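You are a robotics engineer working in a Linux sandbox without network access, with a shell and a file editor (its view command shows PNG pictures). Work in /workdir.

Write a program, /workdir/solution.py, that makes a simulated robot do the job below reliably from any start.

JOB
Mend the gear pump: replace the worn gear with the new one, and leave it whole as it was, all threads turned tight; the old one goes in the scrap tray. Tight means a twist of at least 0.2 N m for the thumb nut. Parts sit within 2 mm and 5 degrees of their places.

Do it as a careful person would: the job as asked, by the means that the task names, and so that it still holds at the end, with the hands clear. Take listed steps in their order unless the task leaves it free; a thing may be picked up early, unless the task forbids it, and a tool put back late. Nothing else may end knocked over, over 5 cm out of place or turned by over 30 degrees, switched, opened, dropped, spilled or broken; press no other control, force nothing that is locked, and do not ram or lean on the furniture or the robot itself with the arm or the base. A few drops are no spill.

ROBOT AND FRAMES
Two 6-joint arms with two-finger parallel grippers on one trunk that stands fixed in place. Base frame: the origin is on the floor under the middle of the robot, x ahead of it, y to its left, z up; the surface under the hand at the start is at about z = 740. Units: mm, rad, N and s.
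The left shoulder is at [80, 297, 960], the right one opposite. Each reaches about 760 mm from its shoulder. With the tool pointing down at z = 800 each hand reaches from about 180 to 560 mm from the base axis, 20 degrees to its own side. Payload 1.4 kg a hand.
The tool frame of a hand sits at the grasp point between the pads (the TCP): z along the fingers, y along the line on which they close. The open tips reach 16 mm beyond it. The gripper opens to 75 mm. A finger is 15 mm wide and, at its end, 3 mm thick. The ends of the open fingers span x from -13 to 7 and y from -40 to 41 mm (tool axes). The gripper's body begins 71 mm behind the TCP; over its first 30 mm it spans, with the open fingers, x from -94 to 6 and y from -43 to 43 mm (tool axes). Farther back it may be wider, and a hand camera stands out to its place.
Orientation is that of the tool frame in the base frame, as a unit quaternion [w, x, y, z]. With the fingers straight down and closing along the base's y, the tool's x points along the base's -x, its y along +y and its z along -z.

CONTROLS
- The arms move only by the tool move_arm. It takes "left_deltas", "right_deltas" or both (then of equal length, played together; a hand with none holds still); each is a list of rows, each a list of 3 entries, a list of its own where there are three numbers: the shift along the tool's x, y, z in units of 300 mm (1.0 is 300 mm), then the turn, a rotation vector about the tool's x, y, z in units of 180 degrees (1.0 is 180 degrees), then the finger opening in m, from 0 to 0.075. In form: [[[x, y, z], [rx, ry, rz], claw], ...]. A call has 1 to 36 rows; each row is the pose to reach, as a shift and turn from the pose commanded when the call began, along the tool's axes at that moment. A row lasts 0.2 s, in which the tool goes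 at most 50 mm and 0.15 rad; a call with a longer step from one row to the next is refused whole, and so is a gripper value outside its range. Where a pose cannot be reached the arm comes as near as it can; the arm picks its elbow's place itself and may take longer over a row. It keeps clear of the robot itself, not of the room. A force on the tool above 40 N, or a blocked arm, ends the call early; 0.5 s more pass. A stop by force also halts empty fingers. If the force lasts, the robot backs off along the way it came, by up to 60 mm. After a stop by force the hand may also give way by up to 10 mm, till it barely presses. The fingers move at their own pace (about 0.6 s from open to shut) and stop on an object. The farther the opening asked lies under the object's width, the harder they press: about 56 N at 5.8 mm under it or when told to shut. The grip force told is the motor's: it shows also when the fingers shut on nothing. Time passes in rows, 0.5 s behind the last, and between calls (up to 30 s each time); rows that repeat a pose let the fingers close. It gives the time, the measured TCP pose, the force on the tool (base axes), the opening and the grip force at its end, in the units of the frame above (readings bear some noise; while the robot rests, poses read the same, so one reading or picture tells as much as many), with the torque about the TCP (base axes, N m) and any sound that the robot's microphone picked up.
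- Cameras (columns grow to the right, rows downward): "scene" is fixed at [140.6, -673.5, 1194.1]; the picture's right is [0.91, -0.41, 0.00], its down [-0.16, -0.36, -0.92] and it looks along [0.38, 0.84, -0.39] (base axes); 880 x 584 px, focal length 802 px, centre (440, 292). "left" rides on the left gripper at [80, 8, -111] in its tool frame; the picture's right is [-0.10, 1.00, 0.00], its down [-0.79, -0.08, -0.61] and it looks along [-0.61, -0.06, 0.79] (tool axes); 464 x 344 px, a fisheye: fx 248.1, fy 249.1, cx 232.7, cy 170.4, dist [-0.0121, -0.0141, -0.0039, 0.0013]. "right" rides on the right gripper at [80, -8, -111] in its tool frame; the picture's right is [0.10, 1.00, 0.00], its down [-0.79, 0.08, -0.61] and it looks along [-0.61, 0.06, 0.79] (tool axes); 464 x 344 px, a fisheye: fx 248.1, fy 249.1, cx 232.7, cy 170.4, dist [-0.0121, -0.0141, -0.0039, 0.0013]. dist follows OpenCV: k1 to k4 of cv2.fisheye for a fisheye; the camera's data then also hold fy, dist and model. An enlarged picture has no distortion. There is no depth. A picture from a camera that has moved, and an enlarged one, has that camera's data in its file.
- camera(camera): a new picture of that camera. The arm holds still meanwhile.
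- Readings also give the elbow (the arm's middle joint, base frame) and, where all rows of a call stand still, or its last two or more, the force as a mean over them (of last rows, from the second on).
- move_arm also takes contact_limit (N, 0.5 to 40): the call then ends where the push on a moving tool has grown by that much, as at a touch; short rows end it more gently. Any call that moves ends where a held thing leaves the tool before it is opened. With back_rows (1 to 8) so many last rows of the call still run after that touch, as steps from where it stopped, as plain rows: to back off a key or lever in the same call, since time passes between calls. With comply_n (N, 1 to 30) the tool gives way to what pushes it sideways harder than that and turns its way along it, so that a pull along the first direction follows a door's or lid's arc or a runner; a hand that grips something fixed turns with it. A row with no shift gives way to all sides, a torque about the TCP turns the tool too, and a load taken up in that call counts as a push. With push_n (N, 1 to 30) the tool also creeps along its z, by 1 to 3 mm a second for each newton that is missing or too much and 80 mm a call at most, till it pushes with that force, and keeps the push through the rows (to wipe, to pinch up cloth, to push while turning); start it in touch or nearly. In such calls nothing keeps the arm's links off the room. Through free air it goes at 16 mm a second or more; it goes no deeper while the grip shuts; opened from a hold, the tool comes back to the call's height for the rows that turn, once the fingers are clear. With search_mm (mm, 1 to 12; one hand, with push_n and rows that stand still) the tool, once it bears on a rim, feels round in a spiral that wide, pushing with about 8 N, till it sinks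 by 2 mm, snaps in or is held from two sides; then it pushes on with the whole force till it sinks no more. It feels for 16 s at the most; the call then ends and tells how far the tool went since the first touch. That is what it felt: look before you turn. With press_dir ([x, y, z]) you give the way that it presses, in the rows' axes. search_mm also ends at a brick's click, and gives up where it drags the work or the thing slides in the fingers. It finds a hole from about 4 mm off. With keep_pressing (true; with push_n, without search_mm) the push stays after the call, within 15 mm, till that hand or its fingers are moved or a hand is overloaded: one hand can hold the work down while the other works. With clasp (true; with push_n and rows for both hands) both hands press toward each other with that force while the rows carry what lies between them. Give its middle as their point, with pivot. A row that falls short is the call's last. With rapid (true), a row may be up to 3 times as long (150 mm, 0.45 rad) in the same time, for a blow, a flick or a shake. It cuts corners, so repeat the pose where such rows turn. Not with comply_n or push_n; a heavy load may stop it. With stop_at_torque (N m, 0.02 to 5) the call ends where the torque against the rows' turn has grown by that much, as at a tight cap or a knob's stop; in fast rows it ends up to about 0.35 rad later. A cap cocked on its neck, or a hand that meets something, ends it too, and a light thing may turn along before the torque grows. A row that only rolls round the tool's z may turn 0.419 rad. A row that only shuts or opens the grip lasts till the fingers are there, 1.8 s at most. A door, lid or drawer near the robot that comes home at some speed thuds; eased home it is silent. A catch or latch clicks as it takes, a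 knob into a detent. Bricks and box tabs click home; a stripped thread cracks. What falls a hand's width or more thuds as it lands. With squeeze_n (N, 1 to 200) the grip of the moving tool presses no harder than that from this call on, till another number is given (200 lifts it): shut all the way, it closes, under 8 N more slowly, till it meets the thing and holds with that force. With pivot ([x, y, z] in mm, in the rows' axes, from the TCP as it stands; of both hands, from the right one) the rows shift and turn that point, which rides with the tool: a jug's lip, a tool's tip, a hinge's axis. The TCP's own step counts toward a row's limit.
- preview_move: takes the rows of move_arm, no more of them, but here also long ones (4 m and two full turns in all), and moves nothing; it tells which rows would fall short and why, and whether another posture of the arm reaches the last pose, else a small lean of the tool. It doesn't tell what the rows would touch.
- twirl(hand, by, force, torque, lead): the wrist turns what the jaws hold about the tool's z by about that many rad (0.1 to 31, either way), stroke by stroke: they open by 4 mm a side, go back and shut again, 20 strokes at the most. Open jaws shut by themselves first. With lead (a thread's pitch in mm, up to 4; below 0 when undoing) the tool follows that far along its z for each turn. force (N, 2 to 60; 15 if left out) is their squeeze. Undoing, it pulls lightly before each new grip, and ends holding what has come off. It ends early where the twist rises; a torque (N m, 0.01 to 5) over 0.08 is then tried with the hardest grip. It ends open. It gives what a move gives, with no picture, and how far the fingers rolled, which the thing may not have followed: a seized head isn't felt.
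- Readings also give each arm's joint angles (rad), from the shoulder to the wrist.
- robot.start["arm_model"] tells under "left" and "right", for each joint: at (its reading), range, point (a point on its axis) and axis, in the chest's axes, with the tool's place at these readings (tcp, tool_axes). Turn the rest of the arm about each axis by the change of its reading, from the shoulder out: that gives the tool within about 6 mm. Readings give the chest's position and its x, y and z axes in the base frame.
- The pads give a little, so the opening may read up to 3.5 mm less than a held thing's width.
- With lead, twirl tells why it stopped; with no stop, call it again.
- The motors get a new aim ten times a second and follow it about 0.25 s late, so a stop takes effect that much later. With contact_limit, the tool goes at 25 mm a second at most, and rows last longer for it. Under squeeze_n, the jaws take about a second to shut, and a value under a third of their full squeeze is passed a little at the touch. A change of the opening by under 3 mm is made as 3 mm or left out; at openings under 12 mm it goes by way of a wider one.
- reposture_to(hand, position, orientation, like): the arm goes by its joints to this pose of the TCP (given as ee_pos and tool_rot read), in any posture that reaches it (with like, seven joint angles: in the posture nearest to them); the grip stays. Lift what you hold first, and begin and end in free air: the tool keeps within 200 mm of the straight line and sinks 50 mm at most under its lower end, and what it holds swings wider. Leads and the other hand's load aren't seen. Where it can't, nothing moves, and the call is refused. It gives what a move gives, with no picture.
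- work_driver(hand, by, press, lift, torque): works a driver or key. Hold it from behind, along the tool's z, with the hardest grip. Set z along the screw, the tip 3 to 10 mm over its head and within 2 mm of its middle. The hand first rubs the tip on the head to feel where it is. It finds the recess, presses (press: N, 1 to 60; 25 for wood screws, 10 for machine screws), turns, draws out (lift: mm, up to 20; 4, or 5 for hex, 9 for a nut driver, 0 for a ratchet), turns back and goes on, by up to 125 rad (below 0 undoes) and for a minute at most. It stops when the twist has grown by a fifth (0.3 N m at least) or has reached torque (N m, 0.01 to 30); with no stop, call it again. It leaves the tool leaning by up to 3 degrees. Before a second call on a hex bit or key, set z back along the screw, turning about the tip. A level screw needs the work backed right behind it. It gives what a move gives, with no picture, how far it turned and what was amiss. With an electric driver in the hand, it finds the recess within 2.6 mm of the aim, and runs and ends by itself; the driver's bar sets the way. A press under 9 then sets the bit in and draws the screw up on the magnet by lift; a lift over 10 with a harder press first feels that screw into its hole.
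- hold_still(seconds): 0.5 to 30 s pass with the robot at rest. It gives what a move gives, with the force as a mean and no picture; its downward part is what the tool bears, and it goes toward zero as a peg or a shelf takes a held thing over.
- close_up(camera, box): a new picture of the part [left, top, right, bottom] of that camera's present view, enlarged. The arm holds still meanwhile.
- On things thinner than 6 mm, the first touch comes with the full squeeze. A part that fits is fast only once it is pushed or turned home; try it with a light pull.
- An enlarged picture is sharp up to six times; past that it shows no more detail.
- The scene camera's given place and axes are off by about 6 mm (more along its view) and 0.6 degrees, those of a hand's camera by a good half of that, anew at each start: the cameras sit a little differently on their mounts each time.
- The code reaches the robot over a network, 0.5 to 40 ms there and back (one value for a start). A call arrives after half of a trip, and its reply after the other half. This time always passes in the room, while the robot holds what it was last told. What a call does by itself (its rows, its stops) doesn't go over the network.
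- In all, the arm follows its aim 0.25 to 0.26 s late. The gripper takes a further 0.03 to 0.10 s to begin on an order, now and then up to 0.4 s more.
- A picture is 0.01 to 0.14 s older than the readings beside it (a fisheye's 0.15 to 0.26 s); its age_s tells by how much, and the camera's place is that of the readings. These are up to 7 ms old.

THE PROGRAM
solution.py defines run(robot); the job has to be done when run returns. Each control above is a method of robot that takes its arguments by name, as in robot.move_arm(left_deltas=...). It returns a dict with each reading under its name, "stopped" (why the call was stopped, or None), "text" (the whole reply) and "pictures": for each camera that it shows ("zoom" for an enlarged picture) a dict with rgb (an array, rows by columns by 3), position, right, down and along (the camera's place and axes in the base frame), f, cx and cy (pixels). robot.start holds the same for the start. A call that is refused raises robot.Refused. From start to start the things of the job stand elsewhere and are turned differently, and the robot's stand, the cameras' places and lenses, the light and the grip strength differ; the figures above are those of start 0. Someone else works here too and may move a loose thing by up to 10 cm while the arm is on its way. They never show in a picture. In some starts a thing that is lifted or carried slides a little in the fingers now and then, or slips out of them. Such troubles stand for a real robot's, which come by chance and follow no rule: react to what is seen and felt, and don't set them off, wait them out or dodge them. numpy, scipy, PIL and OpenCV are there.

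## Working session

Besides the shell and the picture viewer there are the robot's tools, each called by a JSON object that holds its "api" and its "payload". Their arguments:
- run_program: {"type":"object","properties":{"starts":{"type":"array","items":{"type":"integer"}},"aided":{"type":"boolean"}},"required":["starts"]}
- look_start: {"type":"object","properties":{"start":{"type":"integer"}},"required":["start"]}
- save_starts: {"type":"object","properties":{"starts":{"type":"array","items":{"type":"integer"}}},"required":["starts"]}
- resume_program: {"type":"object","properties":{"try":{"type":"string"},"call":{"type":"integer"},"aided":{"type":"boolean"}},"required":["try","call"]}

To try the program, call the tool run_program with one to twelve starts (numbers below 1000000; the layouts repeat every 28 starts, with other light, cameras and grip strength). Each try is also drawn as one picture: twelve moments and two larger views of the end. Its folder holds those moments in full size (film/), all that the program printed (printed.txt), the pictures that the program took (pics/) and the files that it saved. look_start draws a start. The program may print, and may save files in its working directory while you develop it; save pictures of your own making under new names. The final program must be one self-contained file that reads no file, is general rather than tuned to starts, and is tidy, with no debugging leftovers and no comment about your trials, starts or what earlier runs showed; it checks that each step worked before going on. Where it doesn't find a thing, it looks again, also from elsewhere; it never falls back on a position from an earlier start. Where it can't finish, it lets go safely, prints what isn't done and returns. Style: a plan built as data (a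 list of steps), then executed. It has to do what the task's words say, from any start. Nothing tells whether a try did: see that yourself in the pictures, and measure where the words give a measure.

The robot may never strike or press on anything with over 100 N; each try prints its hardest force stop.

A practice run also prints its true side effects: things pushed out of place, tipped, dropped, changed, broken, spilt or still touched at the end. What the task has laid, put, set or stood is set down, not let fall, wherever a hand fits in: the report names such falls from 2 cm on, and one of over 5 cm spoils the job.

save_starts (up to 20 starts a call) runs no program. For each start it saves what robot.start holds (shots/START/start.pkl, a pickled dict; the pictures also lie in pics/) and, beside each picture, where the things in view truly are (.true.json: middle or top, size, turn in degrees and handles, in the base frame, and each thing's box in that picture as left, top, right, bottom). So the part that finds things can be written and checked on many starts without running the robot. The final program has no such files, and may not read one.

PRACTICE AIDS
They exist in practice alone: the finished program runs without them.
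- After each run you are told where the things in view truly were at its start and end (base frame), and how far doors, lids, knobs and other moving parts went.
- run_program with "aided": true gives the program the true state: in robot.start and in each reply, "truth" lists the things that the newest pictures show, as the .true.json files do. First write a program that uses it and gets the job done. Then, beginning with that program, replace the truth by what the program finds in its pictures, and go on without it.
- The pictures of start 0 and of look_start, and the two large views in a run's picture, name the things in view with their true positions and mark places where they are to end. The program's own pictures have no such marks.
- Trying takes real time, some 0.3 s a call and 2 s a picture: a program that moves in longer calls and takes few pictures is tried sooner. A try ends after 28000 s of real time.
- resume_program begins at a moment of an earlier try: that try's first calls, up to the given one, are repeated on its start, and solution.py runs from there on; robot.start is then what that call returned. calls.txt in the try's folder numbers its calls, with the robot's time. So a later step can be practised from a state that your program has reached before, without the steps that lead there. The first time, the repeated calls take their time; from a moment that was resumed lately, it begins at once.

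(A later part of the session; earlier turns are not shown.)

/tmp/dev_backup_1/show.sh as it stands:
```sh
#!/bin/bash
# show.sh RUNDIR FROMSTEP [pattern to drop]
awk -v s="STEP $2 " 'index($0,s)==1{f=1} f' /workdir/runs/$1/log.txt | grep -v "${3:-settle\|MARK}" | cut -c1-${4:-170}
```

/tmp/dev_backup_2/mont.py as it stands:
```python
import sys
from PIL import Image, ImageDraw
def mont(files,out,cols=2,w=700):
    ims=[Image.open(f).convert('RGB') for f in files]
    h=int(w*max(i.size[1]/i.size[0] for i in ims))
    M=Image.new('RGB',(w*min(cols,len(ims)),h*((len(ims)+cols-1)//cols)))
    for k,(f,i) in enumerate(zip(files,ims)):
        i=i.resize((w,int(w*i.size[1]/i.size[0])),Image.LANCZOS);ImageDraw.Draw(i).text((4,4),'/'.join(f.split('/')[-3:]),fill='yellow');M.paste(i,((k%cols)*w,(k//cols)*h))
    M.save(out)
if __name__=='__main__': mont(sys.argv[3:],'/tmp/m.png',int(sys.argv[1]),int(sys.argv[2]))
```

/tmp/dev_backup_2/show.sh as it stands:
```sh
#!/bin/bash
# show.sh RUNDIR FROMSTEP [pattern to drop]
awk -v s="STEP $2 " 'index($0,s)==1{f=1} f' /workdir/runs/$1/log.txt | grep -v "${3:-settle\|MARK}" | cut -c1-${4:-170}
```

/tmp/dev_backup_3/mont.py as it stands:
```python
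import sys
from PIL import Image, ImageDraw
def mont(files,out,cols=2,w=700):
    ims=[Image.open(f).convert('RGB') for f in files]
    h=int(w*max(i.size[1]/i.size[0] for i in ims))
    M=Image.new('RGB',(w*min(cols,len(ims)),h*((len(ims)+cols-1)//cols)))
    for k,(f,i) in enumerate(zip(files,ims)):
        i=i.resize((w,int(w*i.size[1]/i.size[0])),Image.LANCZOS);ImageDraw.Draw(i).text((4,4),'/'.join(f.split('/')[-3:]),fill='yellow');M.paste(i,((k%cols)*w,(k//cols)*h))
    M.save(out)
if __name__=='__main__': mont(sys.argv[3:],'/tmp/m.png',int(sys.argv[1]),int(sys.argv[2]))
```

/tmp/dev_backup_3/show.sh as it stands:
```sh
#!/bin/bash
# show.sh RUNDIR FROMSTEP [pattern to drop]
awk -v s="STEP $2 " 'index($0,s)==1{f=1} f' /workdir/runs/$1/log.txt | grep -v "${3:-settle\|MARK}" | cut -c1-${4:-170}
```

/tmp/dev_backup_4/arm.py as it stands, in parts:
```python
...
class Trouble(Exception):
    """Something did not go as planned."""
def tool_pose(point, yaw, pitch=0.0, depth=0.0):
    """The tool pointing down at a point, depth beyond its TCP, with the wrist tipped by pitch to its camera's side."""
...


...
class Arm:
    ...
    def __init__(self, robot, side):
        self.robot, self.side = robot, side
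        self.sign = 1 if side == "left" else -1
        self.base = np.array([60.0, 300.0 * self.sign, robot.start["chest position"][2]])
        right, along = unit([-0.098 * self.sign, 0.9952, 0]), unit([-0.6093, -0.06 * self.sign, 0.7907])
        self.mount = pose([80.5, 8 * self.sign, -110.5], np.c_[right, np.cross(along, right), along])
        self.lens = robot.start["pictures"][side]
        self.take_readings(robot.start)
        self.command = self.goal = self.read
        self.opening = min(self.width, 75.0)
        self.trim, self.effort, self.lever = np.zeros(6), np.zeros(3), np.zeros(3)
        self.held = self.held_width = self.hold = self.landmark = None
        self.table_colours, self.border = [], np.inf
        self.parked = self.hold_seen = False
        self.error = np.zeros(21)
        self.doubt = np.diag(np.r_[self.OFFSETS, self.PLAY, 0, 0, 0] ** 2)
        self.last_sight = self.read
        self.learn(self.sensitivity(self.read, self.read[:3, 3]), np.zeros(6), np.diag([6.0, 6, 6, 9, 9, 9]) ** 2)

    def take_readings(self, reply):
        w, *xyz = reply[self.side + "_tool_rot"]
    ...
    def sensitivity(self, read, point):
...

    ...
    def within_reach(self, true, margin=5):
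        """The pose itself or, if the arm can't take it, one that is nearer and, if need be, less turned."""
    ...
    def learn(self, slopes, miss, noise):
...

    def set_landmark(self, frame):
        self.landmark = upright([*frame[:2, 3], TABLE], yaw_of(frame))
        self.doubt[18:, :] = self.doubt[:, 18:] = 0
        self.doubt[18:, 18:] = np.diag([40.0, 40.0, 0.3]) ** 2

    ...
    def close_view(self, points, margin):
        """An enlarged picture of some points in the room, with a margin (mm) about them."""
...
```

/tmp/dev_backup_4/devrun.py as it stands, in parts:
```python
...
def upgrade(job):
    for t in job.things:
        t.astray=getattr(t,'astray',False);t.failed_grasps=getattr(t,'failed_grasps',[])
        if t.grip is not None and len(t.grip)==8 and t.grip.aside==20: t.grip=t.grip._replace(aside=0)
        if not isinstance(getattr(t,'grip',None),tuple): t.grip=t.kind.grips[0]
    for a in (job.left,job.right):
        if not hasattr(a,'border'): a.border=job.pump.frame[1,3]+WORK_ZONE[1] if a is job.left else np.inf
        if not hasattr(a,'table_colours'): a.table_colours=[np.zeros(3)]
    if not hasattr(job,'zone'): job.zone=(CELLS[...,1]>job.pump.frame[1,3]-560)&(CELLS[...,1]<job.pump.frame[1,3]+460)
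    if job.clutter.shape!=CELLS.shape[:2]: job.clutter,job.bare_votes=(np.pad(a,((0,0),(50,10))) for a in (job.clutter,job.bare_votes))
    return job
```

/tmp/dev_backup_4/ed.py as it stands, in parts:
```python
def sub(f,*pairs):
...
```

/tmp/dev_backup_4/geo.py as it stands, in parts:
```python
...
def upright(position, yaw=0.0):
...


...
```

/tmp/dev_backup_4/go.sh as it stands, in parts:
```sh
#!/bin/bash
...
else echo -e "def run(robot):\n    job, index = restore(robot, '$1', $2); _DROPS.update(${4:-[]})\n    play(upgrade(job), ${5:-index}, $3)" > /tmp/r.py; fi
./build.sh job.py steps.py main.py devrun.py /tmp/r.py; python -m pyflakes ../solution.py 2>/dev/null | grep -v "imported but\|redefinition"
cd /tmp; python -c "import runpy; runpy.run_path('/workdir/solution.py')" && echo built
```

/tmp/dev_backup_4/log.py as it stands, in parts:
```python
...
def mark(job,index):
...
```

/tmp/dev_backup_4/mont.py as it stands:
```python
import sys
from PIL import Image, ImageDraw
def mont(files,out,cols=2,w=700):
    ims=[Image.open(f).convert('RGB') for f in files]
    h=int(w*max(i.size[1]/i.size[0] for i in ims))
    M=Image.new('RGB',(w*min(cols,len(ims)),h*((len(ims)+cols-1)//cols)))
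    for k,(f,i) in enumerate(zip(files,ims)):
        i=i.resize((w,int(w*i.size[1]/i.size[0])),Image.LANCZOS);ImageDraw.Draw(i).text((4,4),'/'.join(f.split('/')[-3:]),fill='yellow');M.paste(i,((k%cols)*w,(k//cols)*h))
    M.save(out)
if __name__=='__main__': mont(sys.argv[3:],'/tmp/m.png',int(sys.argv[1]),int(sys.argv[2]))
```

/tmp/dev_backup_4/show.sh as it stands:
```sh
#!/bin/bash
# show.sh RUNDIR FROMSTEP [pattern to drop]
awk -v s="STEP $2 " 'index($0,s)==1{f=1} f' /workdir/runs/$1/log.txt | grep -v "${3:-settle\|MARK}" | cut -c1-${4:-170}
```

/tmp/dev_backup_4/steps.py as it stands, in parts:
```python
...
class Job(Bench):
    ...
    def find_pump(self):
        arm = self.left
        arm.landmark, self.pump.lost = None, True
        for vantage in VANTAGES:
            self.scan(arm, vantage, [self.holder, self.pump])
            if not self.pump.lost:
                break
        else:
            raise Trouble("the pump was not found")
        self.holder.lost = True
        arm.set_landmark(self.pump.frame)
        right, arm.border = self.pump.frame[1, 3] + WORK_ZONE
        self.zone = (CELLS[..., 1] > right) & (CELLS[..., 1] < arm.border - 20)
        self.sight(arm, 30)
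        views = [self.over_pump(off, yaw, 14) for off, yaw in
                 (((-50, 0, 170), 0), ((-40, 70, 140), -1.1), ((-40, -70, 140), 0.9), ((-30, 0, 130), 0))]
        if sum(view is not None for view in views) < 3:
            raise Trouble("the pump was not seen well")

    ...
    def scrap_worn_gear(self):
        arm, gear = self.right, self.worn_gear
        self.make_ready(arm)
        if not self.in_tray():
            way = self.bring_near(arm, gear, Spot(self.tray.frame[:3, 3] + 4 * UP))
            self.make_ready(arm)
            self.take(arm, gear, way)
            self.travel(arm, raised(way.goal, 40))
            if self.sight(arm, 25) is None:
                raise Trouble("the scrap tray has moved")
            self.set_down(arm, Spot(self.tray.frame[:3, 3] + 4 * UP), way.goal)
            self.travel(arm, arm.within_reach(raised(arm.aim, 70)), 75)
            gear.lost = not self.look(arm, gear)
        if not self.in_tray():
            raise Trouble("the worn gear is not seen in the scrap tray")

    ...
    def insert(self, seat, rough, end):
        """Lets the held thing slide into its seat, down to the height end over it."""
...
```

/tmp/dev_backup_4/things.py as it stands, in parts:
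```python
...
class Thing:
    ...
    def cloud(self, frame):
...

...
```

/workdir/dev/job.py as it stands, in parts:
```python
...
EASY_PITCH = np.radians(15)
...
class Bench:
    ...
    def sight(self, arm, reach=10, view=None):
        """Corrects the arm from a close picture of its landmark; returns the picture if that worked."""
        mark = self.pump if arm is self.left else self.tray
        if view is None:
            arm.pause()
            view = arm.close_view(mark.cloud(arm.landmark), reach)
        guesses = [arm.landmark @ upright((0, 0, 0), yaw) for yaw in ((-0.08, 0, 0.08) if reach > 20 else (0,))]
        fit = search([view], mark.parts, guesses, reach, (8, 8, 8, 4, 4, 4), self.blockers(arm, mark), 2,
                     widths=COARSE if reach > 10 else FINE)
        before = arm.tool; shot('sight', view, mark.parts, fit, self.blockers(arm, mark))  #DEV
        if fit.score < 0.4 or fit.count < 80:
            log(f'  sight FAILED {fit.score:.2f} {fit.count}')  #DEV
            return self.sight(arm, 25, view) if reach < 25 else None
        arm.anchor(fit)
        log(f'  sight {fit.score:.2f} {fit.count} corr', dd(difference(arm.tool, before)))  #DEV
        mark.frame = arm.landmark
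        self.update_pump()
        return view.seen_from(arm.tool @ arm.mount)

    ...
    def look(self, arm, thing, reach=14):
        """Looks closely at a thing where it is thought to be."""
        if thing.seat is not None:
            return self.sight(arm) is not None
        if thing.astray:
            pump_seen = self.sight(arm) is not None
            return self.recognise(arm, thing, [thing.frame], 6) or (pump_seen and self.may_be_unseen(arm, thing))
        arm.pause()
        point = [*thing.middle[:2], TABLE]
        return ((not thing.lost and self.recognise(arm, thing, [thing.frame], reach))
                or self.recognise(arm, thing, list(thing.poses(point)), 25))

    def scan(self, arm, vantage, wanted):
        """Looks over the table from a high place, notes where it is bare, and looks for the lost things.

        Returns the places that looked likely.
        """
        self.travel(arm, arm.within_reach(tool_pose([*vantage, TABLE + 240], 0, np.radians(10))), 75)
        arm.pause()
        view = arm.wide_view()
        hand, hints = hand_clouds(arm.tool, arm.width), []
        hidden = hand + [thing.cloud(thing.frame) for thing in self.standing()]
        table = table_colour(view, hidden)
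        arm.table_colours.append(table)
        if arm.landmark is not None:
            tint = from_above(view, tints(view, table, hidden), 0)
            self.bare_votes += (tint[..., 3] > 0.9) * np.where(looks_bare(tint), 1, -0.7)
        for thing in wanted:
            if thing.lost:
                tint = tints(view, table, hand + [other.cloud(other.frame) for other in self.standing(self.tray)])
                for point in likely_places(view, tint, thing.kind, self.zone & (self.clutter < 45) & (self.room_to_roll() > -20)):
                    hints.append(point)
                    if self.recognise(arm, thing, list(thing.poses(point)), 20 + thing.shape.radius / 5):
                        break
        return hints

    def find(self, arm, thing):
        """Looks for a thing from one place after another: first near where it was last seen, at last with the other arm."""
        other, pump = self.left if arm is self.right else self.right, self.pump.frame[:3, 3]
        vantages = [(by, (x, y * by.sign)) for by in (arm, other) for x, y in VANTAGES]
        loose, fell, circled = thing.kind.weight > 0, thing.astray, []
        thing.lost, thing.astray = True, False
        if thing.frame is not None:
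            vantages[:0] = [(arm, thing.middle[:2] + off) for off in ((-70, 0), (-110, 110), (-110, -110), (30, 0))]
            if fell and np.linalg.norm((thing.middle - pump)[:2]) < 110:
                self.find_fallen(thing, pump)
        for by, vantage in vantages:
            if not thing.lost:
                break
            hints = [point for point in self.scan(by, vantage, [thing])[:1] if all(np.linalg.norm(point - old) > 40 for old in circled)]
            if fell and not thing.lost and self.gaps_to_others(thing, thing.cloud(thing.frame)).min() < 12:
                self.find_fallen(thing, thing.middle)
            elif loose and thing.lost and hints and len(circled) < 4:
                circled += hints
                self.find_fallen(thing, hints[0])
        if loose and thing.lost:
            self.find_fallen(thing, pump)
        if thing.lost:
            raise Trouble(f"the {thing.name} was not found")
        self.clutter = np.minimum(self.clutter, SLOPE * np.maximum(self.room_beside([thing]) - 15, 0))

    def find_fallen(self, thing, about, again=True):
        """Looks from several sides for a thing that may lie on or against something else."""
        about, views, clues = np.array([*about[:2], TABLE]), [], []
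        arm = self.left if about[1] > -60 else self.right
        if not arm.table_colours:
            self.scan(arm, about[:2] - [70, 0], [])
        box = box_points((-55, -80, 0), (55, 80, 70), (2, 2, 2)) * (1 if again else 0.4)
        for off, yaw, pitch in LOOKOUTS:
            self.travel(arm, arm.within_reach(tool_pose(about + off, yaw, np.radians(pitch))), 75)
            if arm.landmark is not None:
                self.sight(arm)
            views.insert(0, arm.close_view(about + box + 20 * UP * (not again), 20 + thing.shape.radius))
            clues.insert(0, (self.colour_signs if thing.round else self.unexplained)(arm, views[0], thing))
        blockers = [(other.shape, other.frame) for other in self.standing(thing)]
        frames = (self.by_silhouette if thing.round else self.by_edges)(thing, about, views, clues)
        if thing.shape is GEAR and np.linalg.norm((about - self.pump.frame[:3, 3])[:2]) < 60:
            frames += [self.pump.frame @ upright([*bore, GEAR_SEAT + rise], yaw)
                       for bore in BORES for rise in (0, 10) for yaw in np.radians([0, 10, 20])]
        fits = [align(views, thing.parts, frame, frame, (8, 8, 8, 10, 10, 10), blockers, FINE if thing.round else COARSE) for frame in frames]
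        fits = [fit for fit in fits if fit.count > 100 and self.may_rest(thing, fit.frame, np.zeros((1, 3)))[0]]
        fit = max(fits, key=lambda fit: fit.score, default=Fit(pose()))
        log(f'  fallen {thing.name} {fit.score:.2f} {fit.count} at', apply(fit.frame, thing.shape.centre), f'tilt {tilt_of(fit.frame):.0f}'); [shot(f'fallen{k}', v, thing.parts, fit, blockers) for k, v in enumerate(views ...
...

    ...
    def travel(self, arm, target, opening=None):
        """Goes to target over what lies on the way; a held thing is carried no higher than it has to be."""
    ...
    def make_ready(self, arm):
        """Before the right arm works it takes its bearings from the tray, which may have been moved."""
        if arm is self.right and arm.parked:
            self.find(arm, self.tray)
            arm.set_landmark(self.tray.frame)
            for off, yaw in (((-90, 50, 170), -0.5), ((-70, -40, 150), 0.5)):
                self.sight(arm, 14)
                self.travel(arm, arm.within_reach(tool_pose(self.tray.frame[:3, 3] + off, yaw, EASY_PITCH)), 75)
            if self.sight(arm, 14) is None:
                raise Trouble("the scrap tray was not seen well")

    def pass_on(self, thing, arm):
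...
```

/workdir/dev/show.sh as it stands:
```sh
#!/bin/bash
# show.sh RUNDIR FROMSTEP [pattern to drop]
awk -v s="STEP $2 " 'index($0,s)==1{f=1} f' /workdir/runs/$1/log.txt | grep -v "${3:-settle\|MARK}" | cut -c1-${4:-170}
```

```bash
cd /workdir/dev; cat vision.py; cat dbg.py log.py
```

```text
# ---------------------------------------------------------------- pictures

class View:
    """A picture with its camera's lens and its place in the room."""

    def __init__(self, picture, place):
        self.rgb, self.place = picture.get("rgb"), place
        self.focal = np.array([picture["f"], picture.get("fy", picture["f"])], float)
        self.middle = np.array([picture["cx"], picture["cy"]], float)
        self.dist = picture.get("dist")
        self.eye = place[:3, 3]
        self.tensors, self.weights = {}, 1.0

    def heeding(self, weights):
        """The same picture, with its edges counting only as much as each pixel's weight."""
        view = copy.copy(self)
        view.tensors, view.weights = {}, weights
        return view

    def seen_from(self, place):
        """The same picture, with the camera's place given in another frame."""
        view = copy.copy(self)
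        view.place, view.eye = place, place[:3, 3]
        return view

    def bend(self, angle):
        return 1 + sum(k * angle ** (2 * n + 2) for n, k in enumerate(self.dist))

    def project(self, points):
        local = (np.asarray(points, float) - self.eye) @ self.place[:3, :3]
        if self.dist is None:
            return local[..., :2] / np.maximum(local[..., 2:], 1) * self.focal + self.middle
        off = np.linalg.norm(local[..., :2], axis=-1, keepdims=True) + 1e-9
        angle = np.minimum(np.arctan2(off, local[..., 2:]), 1.5)
        return local[..., :2] / off * angle * self.bend(angle) * self.focal + self.middle

    def rays(self, pixels):
        flat = (np.asarray(pixels, float) - self.middle) / self.focal
        if self.dist is None:
            local = np.concatenate([flat, np.ones_like(flat[..., :1])], -1)
        else:
            angle = off = np.linalg.norm(flat, axis=-1, keepdims=True) + 1e-9
            for _ in range(6):
                angle = off / self.bend(angle)
            local = np.concatenate([flat / off * np.sin(angle), np.cos(angle)], -1)
        return unit(local) @ self.place[:3, :3].T

    def at_height(self, pixels, z):
        rays = self.rays(pixels)
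        return self.eye + rays * (z - self.eye[2]) / np.minimum(rays[..., 2:], -1e-3)

    def shows(self, pixels, margin=3):
        height, width = self.rgb.shape[:2]
        return np.all((pixels > margin) & (pixels < [width - 1 - margin, height - 1 - margin]), -1)

    def scale(self, point):
        """Pixels to the millimetre at a point."""
        return self.focal[0] / np.linalg.norm(point - self.eye)

    def tensor(self, blur):
        if blur not in self.tensors:
            smooth = cv2.GaussianBlur(np.sqrt(self.rgb.astype(np.float32) + 12) * 24, (0, 0), blur)
            smooth += 0.7 * (smooth - smooth.mean(2, keepdims=True))
            gx, gy = (cv2.Sobel(smooth, cv2.CV_32F, *order, ksize=3) * (blur / 8) for order in ((1, 0), (0, 1)))
            self.tensors[blur] = np.dstack([part.mean(2) * self.weights ** 2 for part in (gx * gx - gy * gy, 2 * gx * gy)])
        return self.tensors[blur]

    def edge_strength(self, pixels, normals, blur):
        """How sharply the colour changes along the normals; below zero where it changes more across them."""
        values = sample(self.tensor(blur), pixels)
        nx, ny = normals[..., 0], normals[..., 1]
        along = values[..., 0] * (nx * nx - ny * ny) + values[..., 1] * 2 * nx * ny
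        return np.sign(along) * np.sqrt(np.abs(along))


def sample(image, pixels):
    grid = (np.asarray(pixels) - 0.5).astype(np.float32).reshape(-1, pixels.shape[-2], 2)
    values = cv2.remap(image, grid, None, cv2.INTER_LINEAR)
    return values.reshape(pixels.shape[:-1] + image.shape[2:])


def visible_edges(view, parts, frame, blockers):
    """The edge points of parts (pairs of shape and pose within frame) that the view can see, in that frame."""
    eye = apply(inverse(frame), view.eye)
    points, tangents = [], []
    for shape, place in parts:
        own, along = shape.edges(apply(inverse(place), eye))
        points.append(apply(place, own))
        tangents.append(along @ place[:3, :3].T)
    points, tangents = np.vstack(points), np.vstack(tangents)
    world = apply(frame, points)
    seen = view.shows(view.project(world))
    for shape, place in [(shape, frame @ place) for shape, place in parts] + list(blockers):
        back = inverse(place)
        seen[seen] = ~shape.hides(apply(back, world[seen]), apply(back, view.eye))
    return points[seen], tangents[seen]


def image_edges(view, frame, points, tangents):
    pixels = view.project(apply(frame, points))
    along = unit(view.project(apply(frame, points + 0.2 * tangents)) - pixels)
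    return pixels, along[..., ::-1] * [1, -1]


def nudged(frame, change, centre):
    """The frame shifted by change[:3] and turned by change[3:] about its point centre (room axes)."""
    axes = turn(change[3:]) @ frame[:3, :3]
    return pose(apply(frame, centre) + change[:3] - axes @ centre, axes)


def edge_candidates(view, pixels, normals, reach, blur, keep=5):
    offsets = np.arange(-np.ceil(reach) - 1, np.ceil(reach) + 1.5)
    strength = view.edge_strength(pixels[:, None] + offsets[:, None] * normals[:, None], normals[:, None], blur).clip(0)
    before, here, after = strength[:, :-2], strength[:, 1:-1], strength[:, 2:]
    peak = (here > before) & (here >= after)
    weight = np.where(peak, here ** 2 / (here ** 2 + 3.0 ** 2) * np.minimum(1, 0.6 + here / 40), 0)
    where = offsets[1:-1] + np.where(peak, 0.5 * (after - before) / (2 * here - before - after + 1e-6), 0)
    best = np.argsort(-weight, 1)[:, :keep]
    return np.take_along_axis(where, best, 1), np.take_along_axis(weight, best, 1)


class Fit:
    def __init__(self, frame, score=0.0, count=0, centre=None, information=None):
        self.frame, self.score, self.count, self.centre, self.information = frame, score, count, centre, information


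def align(views, parts, frame, prior, spread, blockers=(), widths=(2.5, 1.2, 0.6, 0.35)):
    """Moves frame till the parts' edges lie on the edges in the views.

    prior is the expected frame and spread its doubt (three shifts in mm, three turns in degrees).
    The score tells which share of the visible edge points found an edge.
    """
    centre = np.mean([apply(place, shape.centre) for shape, place in parts], 0)
    stiffness = np.diag(1 / np.r_[spread[:3], np.radians(spread[3:])] ** 2)
    fit = Fit(frame)
    for stage, width in enumerate(widths):
        if stage % 2 == 0:
            edges = [visible_edges(view, parts, frame, blockers) for view in views]
        slopes, places, weights, blurs = [], [], [], []
        for view, (points, tangents) in zip(views, edges):
            if len(points) < 5:
                continue
            scale = view.scale(apply(frame, centre))
            pixels, normals = image_edges(view, frame, points, tangents)
            moved = [view.project(apply(nudged(frame, step, centre), points)) for step in np.eye(6) * 1e-3]
            slopes.append(np.sum((np.array(moved) - pixels) * normals, 2).T * 1e3 / scale)
            blur = 1.0 if scale < 4 else 1.6
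            where, weight = edge_candidates(view, pixels, normals, max(3 * width * scale, 4), blur)
            places.append(where / scale)
            weights.append(weight)
            blurs.append(np.full((len(points), 1), 0.5 / scale))
        if not slopes:
            return Fit(frame)
        slopes, places, weights, blurs = (np.vstack(item) for item in (slopes, places, weights, blurs))
        drift = np.r_[apply(frame, centre) - apply(prior, centre), turn_vector(frame[:3, :3] @ prior[:3, :3].T)]
        change = np.zeros(6)
        for sigma in width * np.array([1, 1, 0.9, 0.8, 0.7, 0.7]):
            variance = sigma ** 2 + blurs ** 2
            match = weights * np.exp(-(places - (slopes @ change)[:, None]) ** 2 / (2 * variance))
            share = match / (match.sum(1, keepdims=True) + 0.15) / (variance * 6)
            information = slopes.T @ (slopes * share.sum(1, keepdims=True))
            change = np.linalg.solve(information + stiffness, slopes.T @ (share * places).sum(1) - stiffness @ drift)
        frame = nudged(frame, change, centre)
        near = np.exp(-(places - (slopes @ change)[:, None]) ** 2 / (2 * (0.4 ** 2 + blurs ** 2)))
        fit = Fit(frame, float((weights * near).max(1).mean()), len(slopes), centre, information)
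    return fit


def shift_scores(view, parts, frame, shifts, blockers, step, most=160):
    """How well the parts' edges meet the view's at each shift of frame, blurred to suit the step between the shifts."""
    points, tangents = visible_edges(view, parts, frame, blockers)
    if len(points) < 10:
        return np.zeros(len(shifts), np.float32)
    pick = np.linspace(0, len(points) - 1, min(len(points), most)).astype(int)
    _, normals = image_edges(view, frame, points[pick], tangents[pick])
    world = apply(frame, points[pick])
    blur = float(np.clip(np.round(0.6 * step * view.scale(world.mean(0))), 1, 6))
    strength = view.edge_strength(view.project(world + shifts[:, None]), normals, blur)
    return (strength / (np.abs(strength) + 4)).mean(1).astype(np.float32)


def best_shifts(view, parts, frame, reach, blockers=(), step=1.5, most=160):
    """The level shifts of frame, within reach, at which its edges best meet the view's: (score, frame) pairs."""
    line = np.arange(-np.ceil(reach / step), np.ceil(reach / step) + 1) * step
    shifts = np.stack(np.meshgrid(line, line, [0.0]), -1).reshape(-1, 3)
    scores = shift_scores(view, parts, frame, shifts, blockers, step, most).reshape(len(line), -1)
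    peaks = np.flatnonzero((scores >= cv2.dilate(scores, np.ones((5, 5), np.uint8))) & (scores > 0))
    return [(scores.flat[k], shifted(frame, shifts[k])) for k in peaks[np.argsort(-scores.flat[peaks])][:3]]


def search(views, parts, guesses, reach, spread, blockers=(), step=1.5, tries=4, widths=(2.5, 1.2, 0.6, 0.35)):
    """The best fit near any of the guessed frames."""
    starts = [item for guess in guesses for item in best_shifts(views[0], parts, guess, reach, blockers, step)]
    starts.sort(key=lambda item: -item[0])
    fits = [align(views, parts, frame, frame, spread, blockers, widths) for _, frame in starts[:tries]]
    return max(fits, key=lambda fit: fit.score, default=Fit(guesses[0]))
from PIL import Image
def overlay(view,parts,frame,blockers=(),up=2,color=(255,0,255)):
    im=cv2.resize(view.rgb,None,fx=up,fy=up,interpolation=cv2.INTER_CUBIC)
    p,t=visible_edges(view,parts,frame,blockers)
    for u,v in view.project(apply(frame,p))*up: cv2.circle(im,(int(u*8-4),int(v*8-4)),8,color,-1,cv2.LINE_AA,3)
    return im
def tile(ims,out='/tmp/m.png',cols=3,w=None):
    if w: ims=[cv2.resize(i,(w,int(w*i.shape[0]/i.shape[1])),interpolation=cv2.INTER_AREA) for i in ims]
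    H=max(i.shape[0] for i in ims);W=max(i.shape[1] for i in ims)
    M=np.zeros((H*((len(ims)+cols-1)//cols),W*min(cols,len(ims)),3),np.uint8)
    for k,i in enumerate(ims): M[k//cols*H:k//cols*H+i.shape[0],k%cols*W:k%cols*W+i.shape[1]]=i
    Image.fromarray(M).save(out)
def given(pic):
    u,_,v=np.linalg.svd(np.array([pic['right'],pic['down'],pic['along']]).T)
    return pose(pic['position'],u@v)
np.set_printoptions(precision=2,suppress=True,linewidth=200)

import time,pickle,os,sys
_log=open('log.txt','w');_R=[None];_N=[0]
def log(*a): print(*a,file=_log,flush=True)
def short(r): return ' | '.join(l for l in r['text'].split('\n') if not l.startswith(('left_','right_','chest','t:')) and 'joints allow' not in l)
def dd(d): return np.r_[d[:3],np.degrees(d[3:])].round(1)
def shot(tag,view,parts,fit,blockers=()):
    _N[0]+=1;n=f'{_R[0].n if _R[0] else 0:04d}_{tag.replace(" ","")}'
    os.makedirs('o',exist_ok=True)
    Image.fromarray(overlay(view,parts,fit.frame,blockers,up=1)).save(f'o/{n}.jpg',quality=88)
    pickle.dump(dict(jpg=cv2.imencode('.jpg',view.rgb,[cv2.IMWRITE_JPEG_QUALITY,95])[1],focal=view.focal,middle=view.middle,dist=view.dist,place=view.place,frame=fit.frame,
        parts=[(_name(s),p) for s,p in parts],blockers=[(_name(s),p) for s,p in blockers]),open(f'o/{n}.pkl','wb'))
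def _shapes(): return dict(HOUSING=HOUSING,PLATE=PLATE,COVER=COVER,NUT=NUT,GEAR=GEAR,TRAY=TRAY,HOLDER=HOLDER,F0=FINGERS[-1],F1=FINGERS[1])
def _name(s): return next(k for k,v in _shapes().items() if v is s)
class Counting:
    def __init__(s,robot,n=0): s.r=robot;s.n=n;s.start=robot.start;s.Refused=robot.Refused;s.last=robot.start;s.t=0;_R[0]=s
    def __getattr__(s,name):
        if name.startswith('__'): raise AttributeError(name)
        f=getattr(s.r,name)
        def g(**k):
            s.last=f(**k);s.n+=1;s.t=s.last.get('t') or s.t;return s.last
        return g
class _P(pickle.Pickler):
    def persistent_id(s,o):
        if isinstance(o,Shape): return 'S'+_name(o)
        if isinstance(o,Kind): return 'K'+next(k for k,v in KINDS.items() if v is o)
        if isinstance(o,Counting): return 'R'
        if isinstance(o,type) and o.__name__ in ('Job','Arm','Thing','Seat','Spot','Way','Grip'): return 'C'+o.__name__
class _U(pickle.Unpickler):
    def persistent_load(s,k): return _R[0] if k=='R' else _shapes()[k[1:]] if k[0]=='S' else KINDS[k[1:]] if k[0]=='K' else globals()[k[1:]]
def mark(job,index):
    n=_R[0].n;_P(open(f'state{n}.pkl','wb')).dump((job,index));log(f'MARK call {n} t {_R[0].t} next step {index}')
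def restore(robot,run,n):
    Counting(robot,n);return _U(open(f'/workdir/runs/{run}/state{n}.pkl','rb')).load()
```

```bash
cd /workdir/runs/042_start134; ls o | awk '$0>="0559" && $0<="0580"' | grep jpg; cd /workdir/dev; python mont.py 2 700 $(ls ../runs/042_start134/o/*.jpg | awk -F/ '$NF>="0559"' | head -4); grep -n "class\|TRAY\|HOLDER" shapes.py; sed -n '/^TRAY/,+6p' shapes.py
```

```text
0559_worngear.jpg
0565_scraptray.jpg
0567_sight.jpg
0570_sight.jpg
0573_sight.jpg
0576_worngear.jpg
0577_worngear.jpg
102:GEAR, TRAY, HOLDER = make_gear(), make_tray(), make_holder()
```

View /tmp/m.png

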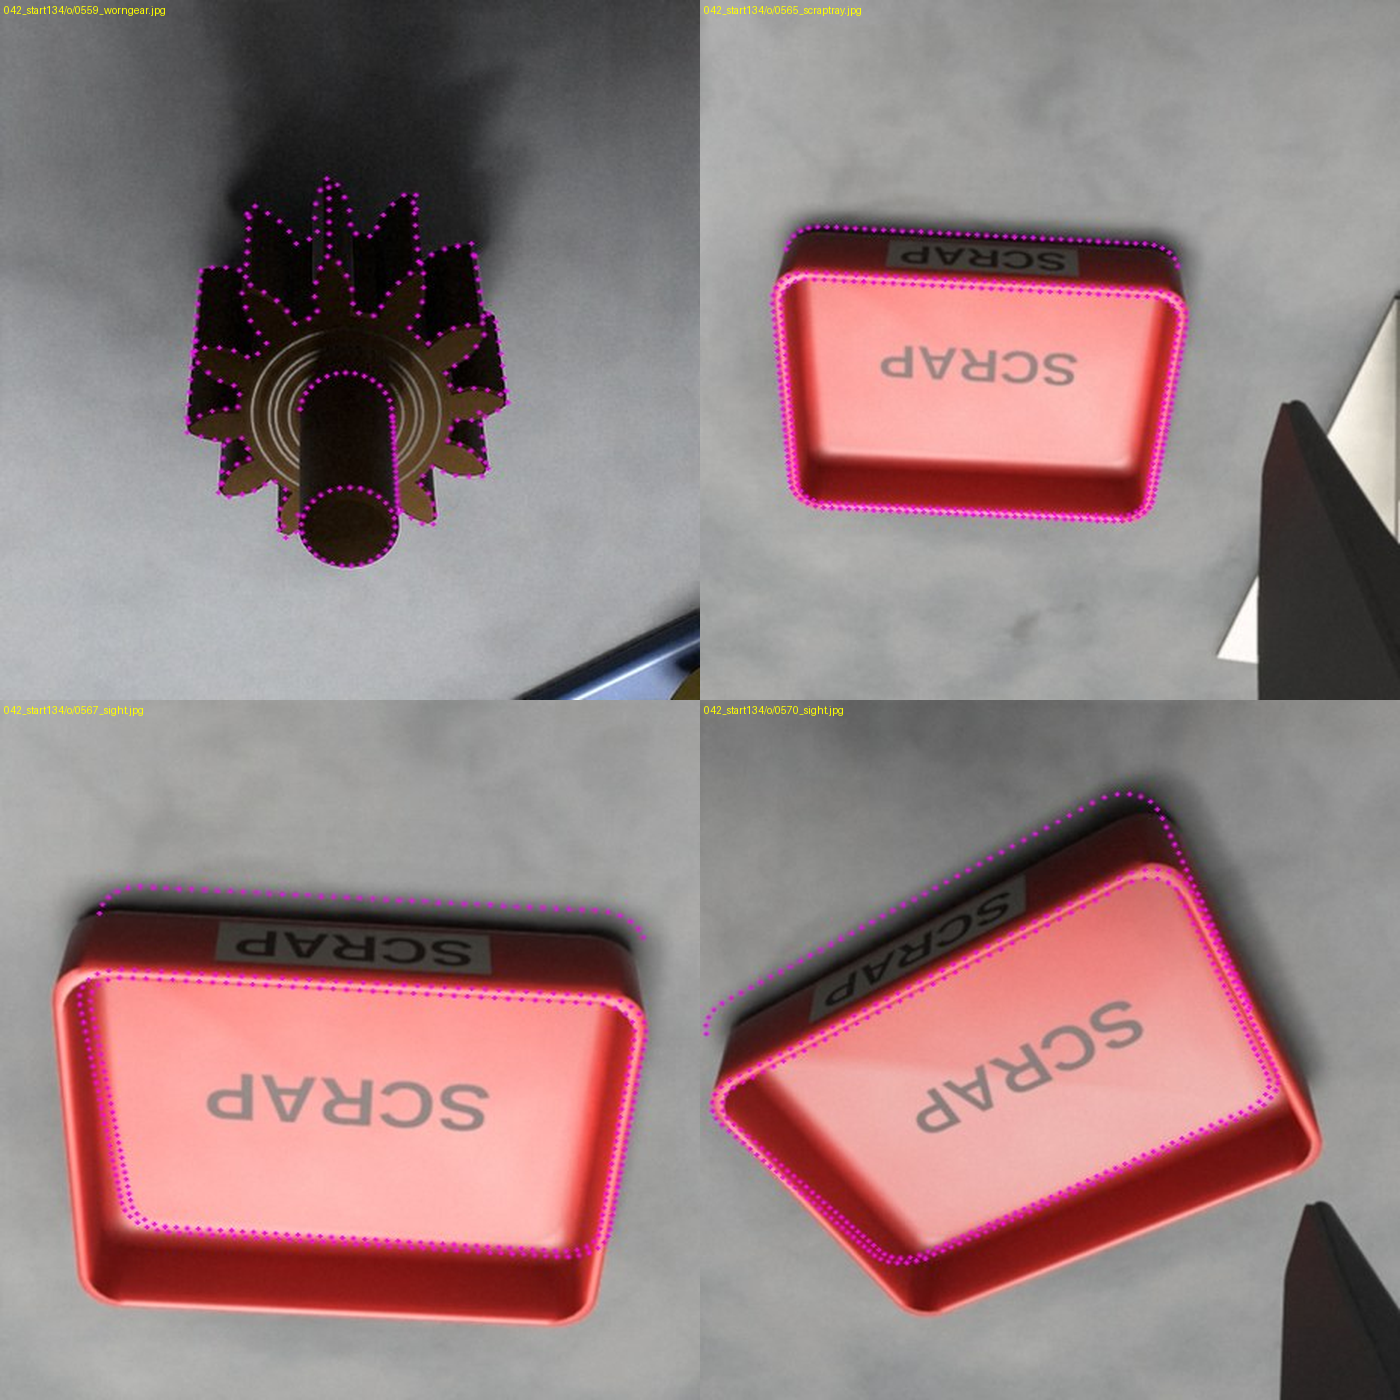

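```bash
cd /workdir/runs; for d in 023* 025* 032* 041* 042*; do [ -f $d/log.txt ] && awk -v d=$d '/^STEP 12/{f=1} /^STEP 13/{f=0} f&&/look scrap tray/{printf "%s L%s z%s | ", (n++?"":d), $5, $(NF-4)} f&&/ sight /&&n&&m<4{m++; printf "%s ", $2} END{if(n)print ""}' $d/log.txt | cut -c1-150; done; sed -n '/^def make_tray/,/^def make_holder/p' ../dev/shapes.py
```

```text
023_start1 L0.65 z746.92] | 0.77 0.64 0.65 0.66 
023_start10 L0.66 z] | 0.77 0.60 0.63 0.67 
023_start11 L0.67 z750.93] | 0.78 0.62 0.60 0.64 
023_start18 L0.70 z740.93] | 0.78 0.59 0.66 0.67 
023_start2 L0.69 z756.43] | 0.77 0.63 0.63 0.69 
023_start24 L0.71 z] | 0.78 0.59 0.66 0.73 
023_start25 L0.79 z737.51] | 0.81 0.72 0.69 0.61 
023_start3 L0.78 z] | 0.86 0.78 0.68 0.64 
025_start15 L0.68 z] | 0.78 0.59 0.69 0.73 
025_start16 L0.66 z733.77] | 0.79 0.58 0.64 0.75 
025_start19 L0.70 z747.56] | 0.81 0.62 0.69 0.72 
025_start20 L0.60 z732.78] | 0.73 0.72 0.75 0.64 
025_start27 L0.67 z738.84] | 0.76 0.54 0.67 0.73 
025_start8 L0.76 z747.72] | 0.81 0.66 0.69 0.78 
032_start108 L0.68 z] | 0.74 0.55 0.66 0.66 
032_start109 L0.75 z737.49] | 0.81 0.69 0.71 0.60 
032_start110 L0.68 z737.15] | 0.80 0.63 0.64  L0.68 z740.11] | 0.79 
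032_start111 L0.67 z737.83] | 0.80 0.61 0.63 0.75 
032_start112 L0.67 z743.07] | 0.79 0.64 0.70 0.73 
032_start113 L0.69 z747.59] | 0.76 0.66 0.69 0.64 
032_start114 L0.65 z755.27] | 0.79 0.61 0.65 0.69 
032_start115 L0.75 z739.55] | 0.85 0.78 0.67  L0.74 z740.98] | 0.83 
032_start116 L0.69 z731.57] | 0.77 0.61 0.66 0.58  L0.69 z740.32] |  L0.69 z739.45] |  L0.67 z740.06] |  L0.69 z739.69] |  L0.69 z739.43] | 
032_start117 L0.70 z738.79] | 0.74 0.67 0.72 0.62 
041_start118 L0.66 z731.95] | 0.80 0.64 0.67  L0.68 z742.92] | 0.81 
041_start119 L0.68 z] | 0.78 0.58 0.69 0.75 
041_start120 L0.73 z747.58] | 0.84 0.66 0.67 0.73 
041_start121 L0.64 z741.35] | 0.75 0.72 0.68 0.72 
041_start122 L0.65 z] | 0.80 0.67 0.69  L0.67 z741.73] | 0.79 
041_start123 L0.71 z753.03] | 0.79 0.71 0.64 0.66 
041_start125 L0.66 z] | 0.75 0.62 0.66 0.75  L0.66 z740.73] | 
041_start126 L0.66 z743.95] | 0.80 0.62 0.66 0.66 
041_start127 L0.64 z748.11] | 0.79 0.59 0.66 0.75 
042_start128 L0.68 z733.85] | 0.80 0.59 0.68 0.73 
042_start129 L0.64 z] | 0.76 0.62 0.64 0.70 
042_start130 L0.66 z740.37] | 0.78 0.63 0.63 0.70 
042_start131 L0.64 z746.62] | 0.74 0.61 0.66  L0.63 z742.06] | 0.75 
042_start132 L0.69 z732.18] | 0.77 0.73 0.70 0.70 
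042_start134 L0.68 z760.72] | 0.51 0.46 0.47  L0.45 z737.31] |  L0.42 z738.94] |  L0.33 z741.28] |  L0.40 z746.45] |  L0.26 z735.13] |  L0.30 z731.36]
042_start135 L0.56 z738.82] | 0.78 0.60 0.61  L0.61 z742.09] | 0.78 
042_start136 L0.63 z755.11] | 0.81 0.57 0.64 0.59  L0.64 z741.89] |  L0.64 z742.58] | 
042_start137 L0.78 z738.31] | 0.80 0.71 0.69 
def make_tray():
    shape = Shape((-66, -51, 0), (66, 51, 28), (0, 0, 20))
    outer, inner = rounded_box(64.7, 49.7, 12), rounded_box(62.2, 47.2, 9.5)
    shape.fill(outer, 0, 28)
    shape.fill(inner, 4, 28, 0)
    for outline, z in ((outer, 27.6), (inner, 27.6), (outer, 0.8)):
        shape.ring(outline, z, 3)
    return shape


def make_holder():
```

```bash
cd /workdir/dev; cat ed.py; cat > /tmp/e.py <<'EOF'
import sys; sys.path.insert(0,'/workdir/dev')
from ed import *
sub('arm.py','''        self.learn(self.sensitivity(self.read, self.read[:3, 3]), np.zeros(6), np.diag([6.0, 6, 6, 9, 9, 9]) ** 2)
''','''        self.learn(self.sensitivity(self.read, self.read[:3, 3]), np.zeros(6), np.diag([6.0, 6, 6, 9, 9, 9]) ** 2)
        self.first_doubt = self.doubt
''','''    def set_landmark(self, frame):''','''    def forget(self):
        """Drops the landmark and all that its sights have told."""
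        self.landmark, self.error, self.doubt = None, np.zeros(21), self.first_doubt.copy()

    def set_landmark(self, frame):''')
sub('job.py','''            view = arm.close_view(mark.cloud(arm.landmark), reach)
        guesses = [arm.landmark @ upright((0, 0, 0), yaw) for yaw in ((-0.08, 0, 0.08) if reach > 20 else (0,))]
''','''            view = arm.close_view(mark.cloud(mark.frame), reach)
        guesses = [mark.frame] + [arm.landmark @ upright((0, 0, 0), yaw) for yaw in (-0.08, 0.08) if reach > 20]
''','''        if fit.score < 0.4 or fit.count < 80:''','''        if fit.score < (0.4 if mark is self.pump else 0.5) or fit.count < 80:''',
'''        if arm is self.right and arm.parked:
            self.find(arm, self.tray)
            arm.set_landmark(self.tray.frame)
            for off, yaw in (((-90, 50, 170), -0.5), ((-70, -40, 150), 0.5)):
                self.sight(arm, 14)
                self.travel(arm, arm.within_reach(tool_pose(self.tray.frame[:3, 3] + off, yaw, EASY_PITCH)), 75)
            if self.sight(arm, 14) is None:
                raise Trouble("the scrap tray was not seen well")
''','''        if arm is self.right and (arm.parked or arm.landmark is None):
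            arm.forget()
            self.find(arm, self.tray)
            arm.set_landmark(self.tray.frame)
            views = [self.sight(arm, 14)]
            for off, yaw in (((-90, 50, 170), -0.5), ((-70, -40, 150), 0.5)):
                self.travel(arm, arm.within_reach(tool_pose(self.tray.frame[:3, 3] + off, yaw, EASY_PITCH)), 75)
                views.append(self.sight(arm, 14))
            if views.count(None) > 1:
                arm.forget()
                raise Trouble("the scrap tray was not seen well")
''','''            if not thing.lost:
                break
            hints =''','''            if not thing.lost:
                break
            if loose:
                self.make_ready(by)
            hints =''','''        if not arm.table_colours:
            self.scan(arm, about[:2] - [70, 0], [])
''','''        self.make_ready(arm)
''','''            if arm.landmark is not None:
                self.sight(arm)
            views.insert''','''            self.sight(arm)
            views.insert''')
sub('steps.py','''        arm.landmark, self.pump.lost = None, True
''','''        arm.forget()
        self.pump.lost = True
''','''        if sum(view is not None for view in views) < 3:''','''        if views.count(None) > 1:''')
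sub('devrun.py','''        if not hasattr(a,'table_colours')''','''        if not hasattr(a,'first_doubt'): a.first_doubt=np.diag(np.r_[a.OFFSETS,a.PLAY,0,0,0]**2)
        if not hasattr(a,'table_colours')''')
EOF
python /tmp/e.py; ./go.sh 042_start134 559 13
```

```text
def sub(f,*pairs):
    p='/workdir/dev/'+f;s=open(p).read()
    for a,b in zip(pairs[::2],pairs[1::2]):
        assert s.count(a)==1,(f,s.count(a),a)
        s=s.replace(a,b)
    open(p,'w').write(s)
def between(f,a,b,new):
    p='/workdir/dev/'+f;s=open(p).read();assert s.count(a)==1,(f,s.count(a),a);i=s.index(a);j=s.index(b,i+1) if b else len(s)
    open(p,'w').write(s[:i]+new+s[j:])
built
```

{"api": "resume_program", "payload": {"try": "042_start134", "call": 559}}

```text
start 134: the program ran to its end; ended at 1197 s after 96 calls; force stops 0; side effects: none; picture: runs/043_start134/film.png
truly, at the start (base frame, mm): new gear middle [434.0, -24.0, 759.0], turned 75.0 degrees; beige wear plate middle [538.0, 130.0, 786.0], turned -90.0 degrees; pump cover middle [538.0, 130.0, 801.0], turned -90.0 degrees; thumb nut middle [511.0, 176.0, 810.0], turned -90.0 degrees; thumb nut middle [565.0, 176.0, 810.0], turned -90.0 degrees; thumb nut middle [511.0, 84.0, 810.0], turned -90.0 degrees; thumb nut middle [565.0, 84.0, 810.0], turned -90.0 degrees; scrap top [638.0, -250.0, 744.0], turned -90.0 degrees; gear holder middle [489.0, -84.0, 749.0], turned -128.0 degrees
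truly, at the end (base frame, mm): steel gear middle [538.0, 148.0, 778.0], turned -90.0 degrees; new gear middle [428.0, 292.0, 768.0], turned 47.0 degrees; beige wear plate middle [559.0, 488.0, 744.0], turned 0.0 degrees; pump cover middle [591.0, 373.0, 751.0], turned 17.0 degrees; thumb nut middle [464.0, 437.0, 752.0], turned -145.0 degrees; thumb nut middle [420.0, 204.0, 752.0], turned -91.0 degrees; thumb nut middle [481.0, 366.0, 752.0], turned -112.0 degrees; thumb nut middle [508.0, 297.0, 752.0], turned -90.0 degrees; worn gear middle [638.0, -253.0, 772.0], turned 179.0 degrees; scrap top [638.0, -250.0, 744.0], turned -90.0 degrees; scrap tray middle [638.0, -250.0, 754.0], turned -90.0 degrees; gear holder middle [489.0, -84.0, 749.0], turned -128.0 degrees; green plug middle [577.0, -562.0, 747.0], turned -90.0 degrees; leaflet middle [726.0, 83.0, 873.0], turned -98.0 degrees; green plug middle [577.0, -614.0, 747.0], turned -90.0 degrees; green lead middle [458.0, -588.0, 743.0]
While trying to put the worn gear in the scrap tray: the worn gear was not seen where it had been.
```

```bash
cd /workdir; dev/show.sh 043_start134 12 "settle\|MARK" 190 | head -60
```

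```text
STEP 12 put the worn gear in the scrap tray call 559 t 0
  look scrap tray False 0.47 331/331 at [ 673.46 -237.5   755.51] tilt 8 yaw 93
  look scrap tray True 0.53 331/332 at [ 673.24 -239.08  756.03] tilt 9 yaw 90
  sight 0.82 331 corr [-16.9  -0.2  -6.6   0.1   4.9  -0.3]
  sight 0.69 356 corr [ 1.1 -1.9 -0.3 -0.6 -0.2 -1.2]
  sight 0.64 355 corr [-6.7  2.5  4.5  0.2  0.8 -2. ]
  direct worn gear cost 1.63 [44.98 30.  ]
  look worn gear False 0.04 273/275 at [393.09  90.24 744.57] tilt 1 yaw -0
  look worn gear False 0.20 288/290 at [378.74 113.9  775.37] tilt 126 yaw -119
TROUBLE the worn gear was not seen where it had been
    colour 1.00 taken False
  look worn gear True 0.72 267/268 at [373.05  31.45 743.8 ] tilt 36 yaw 61
  look scrap tray True 0.49 331/331 at [ 639.35 -239.57  758.36] tilt 0 yaw 93
  sight 0.82 331 corr [-17.3  -0.2  -6.    0.    4.8  -0.2]
  sight 0.69 356 corr [ 1.3 -1.2 -1.2 -0.3 -0.1 -0.8]
  sight 0.64 355 corr [-8.6  2.6  5.6 -0.   1.1 -2.4]
  direct worn gear cost inf [0. 0.]
  relay worn gear by right to [ 476. -252.  740.] 0 cost 2.20 [76.2  5. ] (46, 12, 11, False, 0, 0, 20) goal pitch 41.0
    colour 1.00 taken False
  look worn gear True 0.52 292/292 at [353.96  33.89 745.17] tilt 37 yaw 59
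    colour 1.00 taken False
  look worn gear True 0.55 298/293 at [353.8   32.97 746.84] tilt 38 yaw 58
  closed on worn gear w 11.3 F [1.6 0.8 0.2] [-0.03  0.07  0.  ]
  lifted [ 1.   2.1 10.2 -0.  -0.2  0.2] [ 0.3  0.9 -3. ]
  held worn gear 0.62 251 moved [-0.8  0.3  1.9  0.3  0.   0.4] tilt 0.8 w 11.3
  down [-0.9 -0.6 -1.4 -0.2  0.1 -0.1] [-0.9 -0.2  3.1]
    colour 0.99 taken False
  look worn gear True 0.60 264/264 at [ 472.66 -253.18  740.37] tilt 1 yaw -16
  direct worn gear cost 1.53 [15.01 25.  ]
    colour 0.99 taken False
  look worn gear True 0.63 263/263 at [ 473.67 -253.04  739.33] tilt 1 yaw -16
    colour 0.99 taken False
  look worn gear True 0.62 274/275 at [ 473.57 -252.82  738.89] tilt 1 yaw -16
  closed on worn gear w 11.0 F [ 0.   0.4 -0.5] [-0.02  0.08 -0.01]
  lifted [-4.1 -0.6 10.  -0.   0.8  0. ] [-0.2 -1.1 -3.6]
  sight 0.71 291 corr [ 3.4  0.4 -3.   0.1 -0.4  0.7]
  held worn gear 0.59 224 moved [ 0.1  0.8 -0.2 -1.6  1.1 -0.4] tilt 1.8 w 11.0
  down [-1.1 -0.7 -1.6 -0.   0.1 -0.2] [-11.1  -1.7  -0.4]
    colour 0.73 taken False
  look worn gear True 0.60 262/264 at [ 625.18 -247.92  744.42] tilt 2 yaw -31
```

```bash
cd /workdir; sed -n '560,590p' runs/043_start134/calls.txt | cut -c1-200; ls runs/043_start134/o | head -20; cat dev/off.py dev/offjob.py dev/env.py; cd dev; python mont.py 2 640 $(ls ../runs/043_start134/o/*.jpg | head -8 | sed -n '1p;2p;6p;8p')
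```

```text
560 1071.5 s move_arm
561 1075.8 s move_arm
562 1079.3 s move_arm
563 1080.4 s hold_still
564 1080.4 s camera
565 1080.5 s close_up
566 1081.0 s close_up
567 1082.5 s hold_still
568 1082.6 s close_up
569 1085.1 s move_arm
570 1086.1 s hold_still
571 1086.1 s close_up
572 1088.8 s move_arm
573 1089.8 s hold_still
574 1089.8 s close_up
575 1095.7 s move_arm
576 1096.7 s hold_still
577 1096.8 s close_up
578 1096.9 s close_up
579 1099.8 s move_arm
580 1106.1 s move_arm
581 1109.9 s move_arm
582 1110.9 s hold_still
583 1110.9 s camera
584 1111.0 s close_up
585 1116.7 s move_arm
586 1120.1 s move_arm
587 1121.2 s hold_still
588 1121.2 s camera
589 1121.3 s close_up
590 1122.8 s hold_still
0565_scraptray.jpg
0565_scraptray.pkl
0566_scraptray.jpg
0566_scraptray.pkl
0568_sight.jpg
0568_sight.pkl
0571_sight.jpg
0571_sight.pkl
0574_sight.jpg
0574_sight.pkl
0577_worngear.jpg
0577_worngear.pkl
0578_worngear.jpg
0578_worngear.pkl
0584_worngear.jpg
0584_worngear.pkl
0589_scraptray.jpg
0589_scraptray.pkl
0591_sight.jpg
0591_sight.pkl
import pickle,json,time,sys,glob
def load(f):
    d=json.load(open(f.replace('.png','.json')));d['rgb']=np.array(Image.open(f).convert('RGB'));return d
def mount(sign):
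    right, along = unit([-0.098 * sign, 0.9952, 0]), unit([-0.6093, -0.06 * sign, 0.7907])
    return pose([80.5, 8 * sign, -110.5], np.c_[right, np.cross(along, right), along])
def onplane(v,uv,axis,val):
    r=v.rays(np.array(uv,float));return v.eye+r*((val-v.eye[axis])/r[:,axis])[:,None]
import os
os.chdir('/tmp')
for _f in ('geo','shapes','vision','arm','things','dbg','log','job','steps','main','devrun'): exec(open('/workdir/dev/'+_f+'.py').read())
class Fake:
    start={};Refused=Exception
def state(run,n): return upgrade(restore(Fake(),run,n)[0])
import os
_d='/workdir/dev/'
for _f in ('geo','shapes','vision','arm','things','dbg','off'): exec(open(_d+_f+'.py').read())
def truth(s,cam='scene'):
    d=json.load(open(f'/workdir/shots/{s}/pics/000_{cam}.true.json'))
    return d if isinstance(d,list) else d.get('things',d)
def alltruth(s):
    T={}
    for c in ('scene','left','right'):
        for o in truth(s,c): T[o['name']]=o
    return T
def rect(view,x0,x1,y0,y1,res=2,z=740):
    xs=np.arange(x1,x0,-res);ys=np.arange(y1,y0,-res)
    P=np.stack(np.meshgrid(ys,xs),-1)[...,::-1];P=np.dstack([P,np.full(P.shape[:2],z)])
    uv=view.project(P);im=sample(view.rgb,uv)
    im[((P-view.eye)@view.place[:3,2])<=0]=0
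    return im
def loadv(f):
    rgb,fo,mid,place,tool,width=pickle.load(open(f,'rb'))
    v=View(dict(rgb=rgb,f=fo[0],fy=fo[1],cx=mid[0],cy=mid[1]),place);v.tool=tool;v.width=width
    v.block=[(s,tool@p) for s,p in fingers(width)];return v
def big(v,k=2): return cv2.resize(v.rgb,None,fx=k,fy=k,interpolation=cv2.INTER_CUBIC)
def loadd(f):
    d=pickle.load(open(f,'rb'))
    v=View(dict(rgb=d['rgb'],f=d['focal'][0],fy=d['focal'][1],cx=d['middle'][0],cy=d['middle'][1],dist=d['dist']),d['place']);v.tool=d['tool'];v.width=d['width']
    v.block=[(s,v.tool@p) for s,p in fingers(v.width)];return v
```

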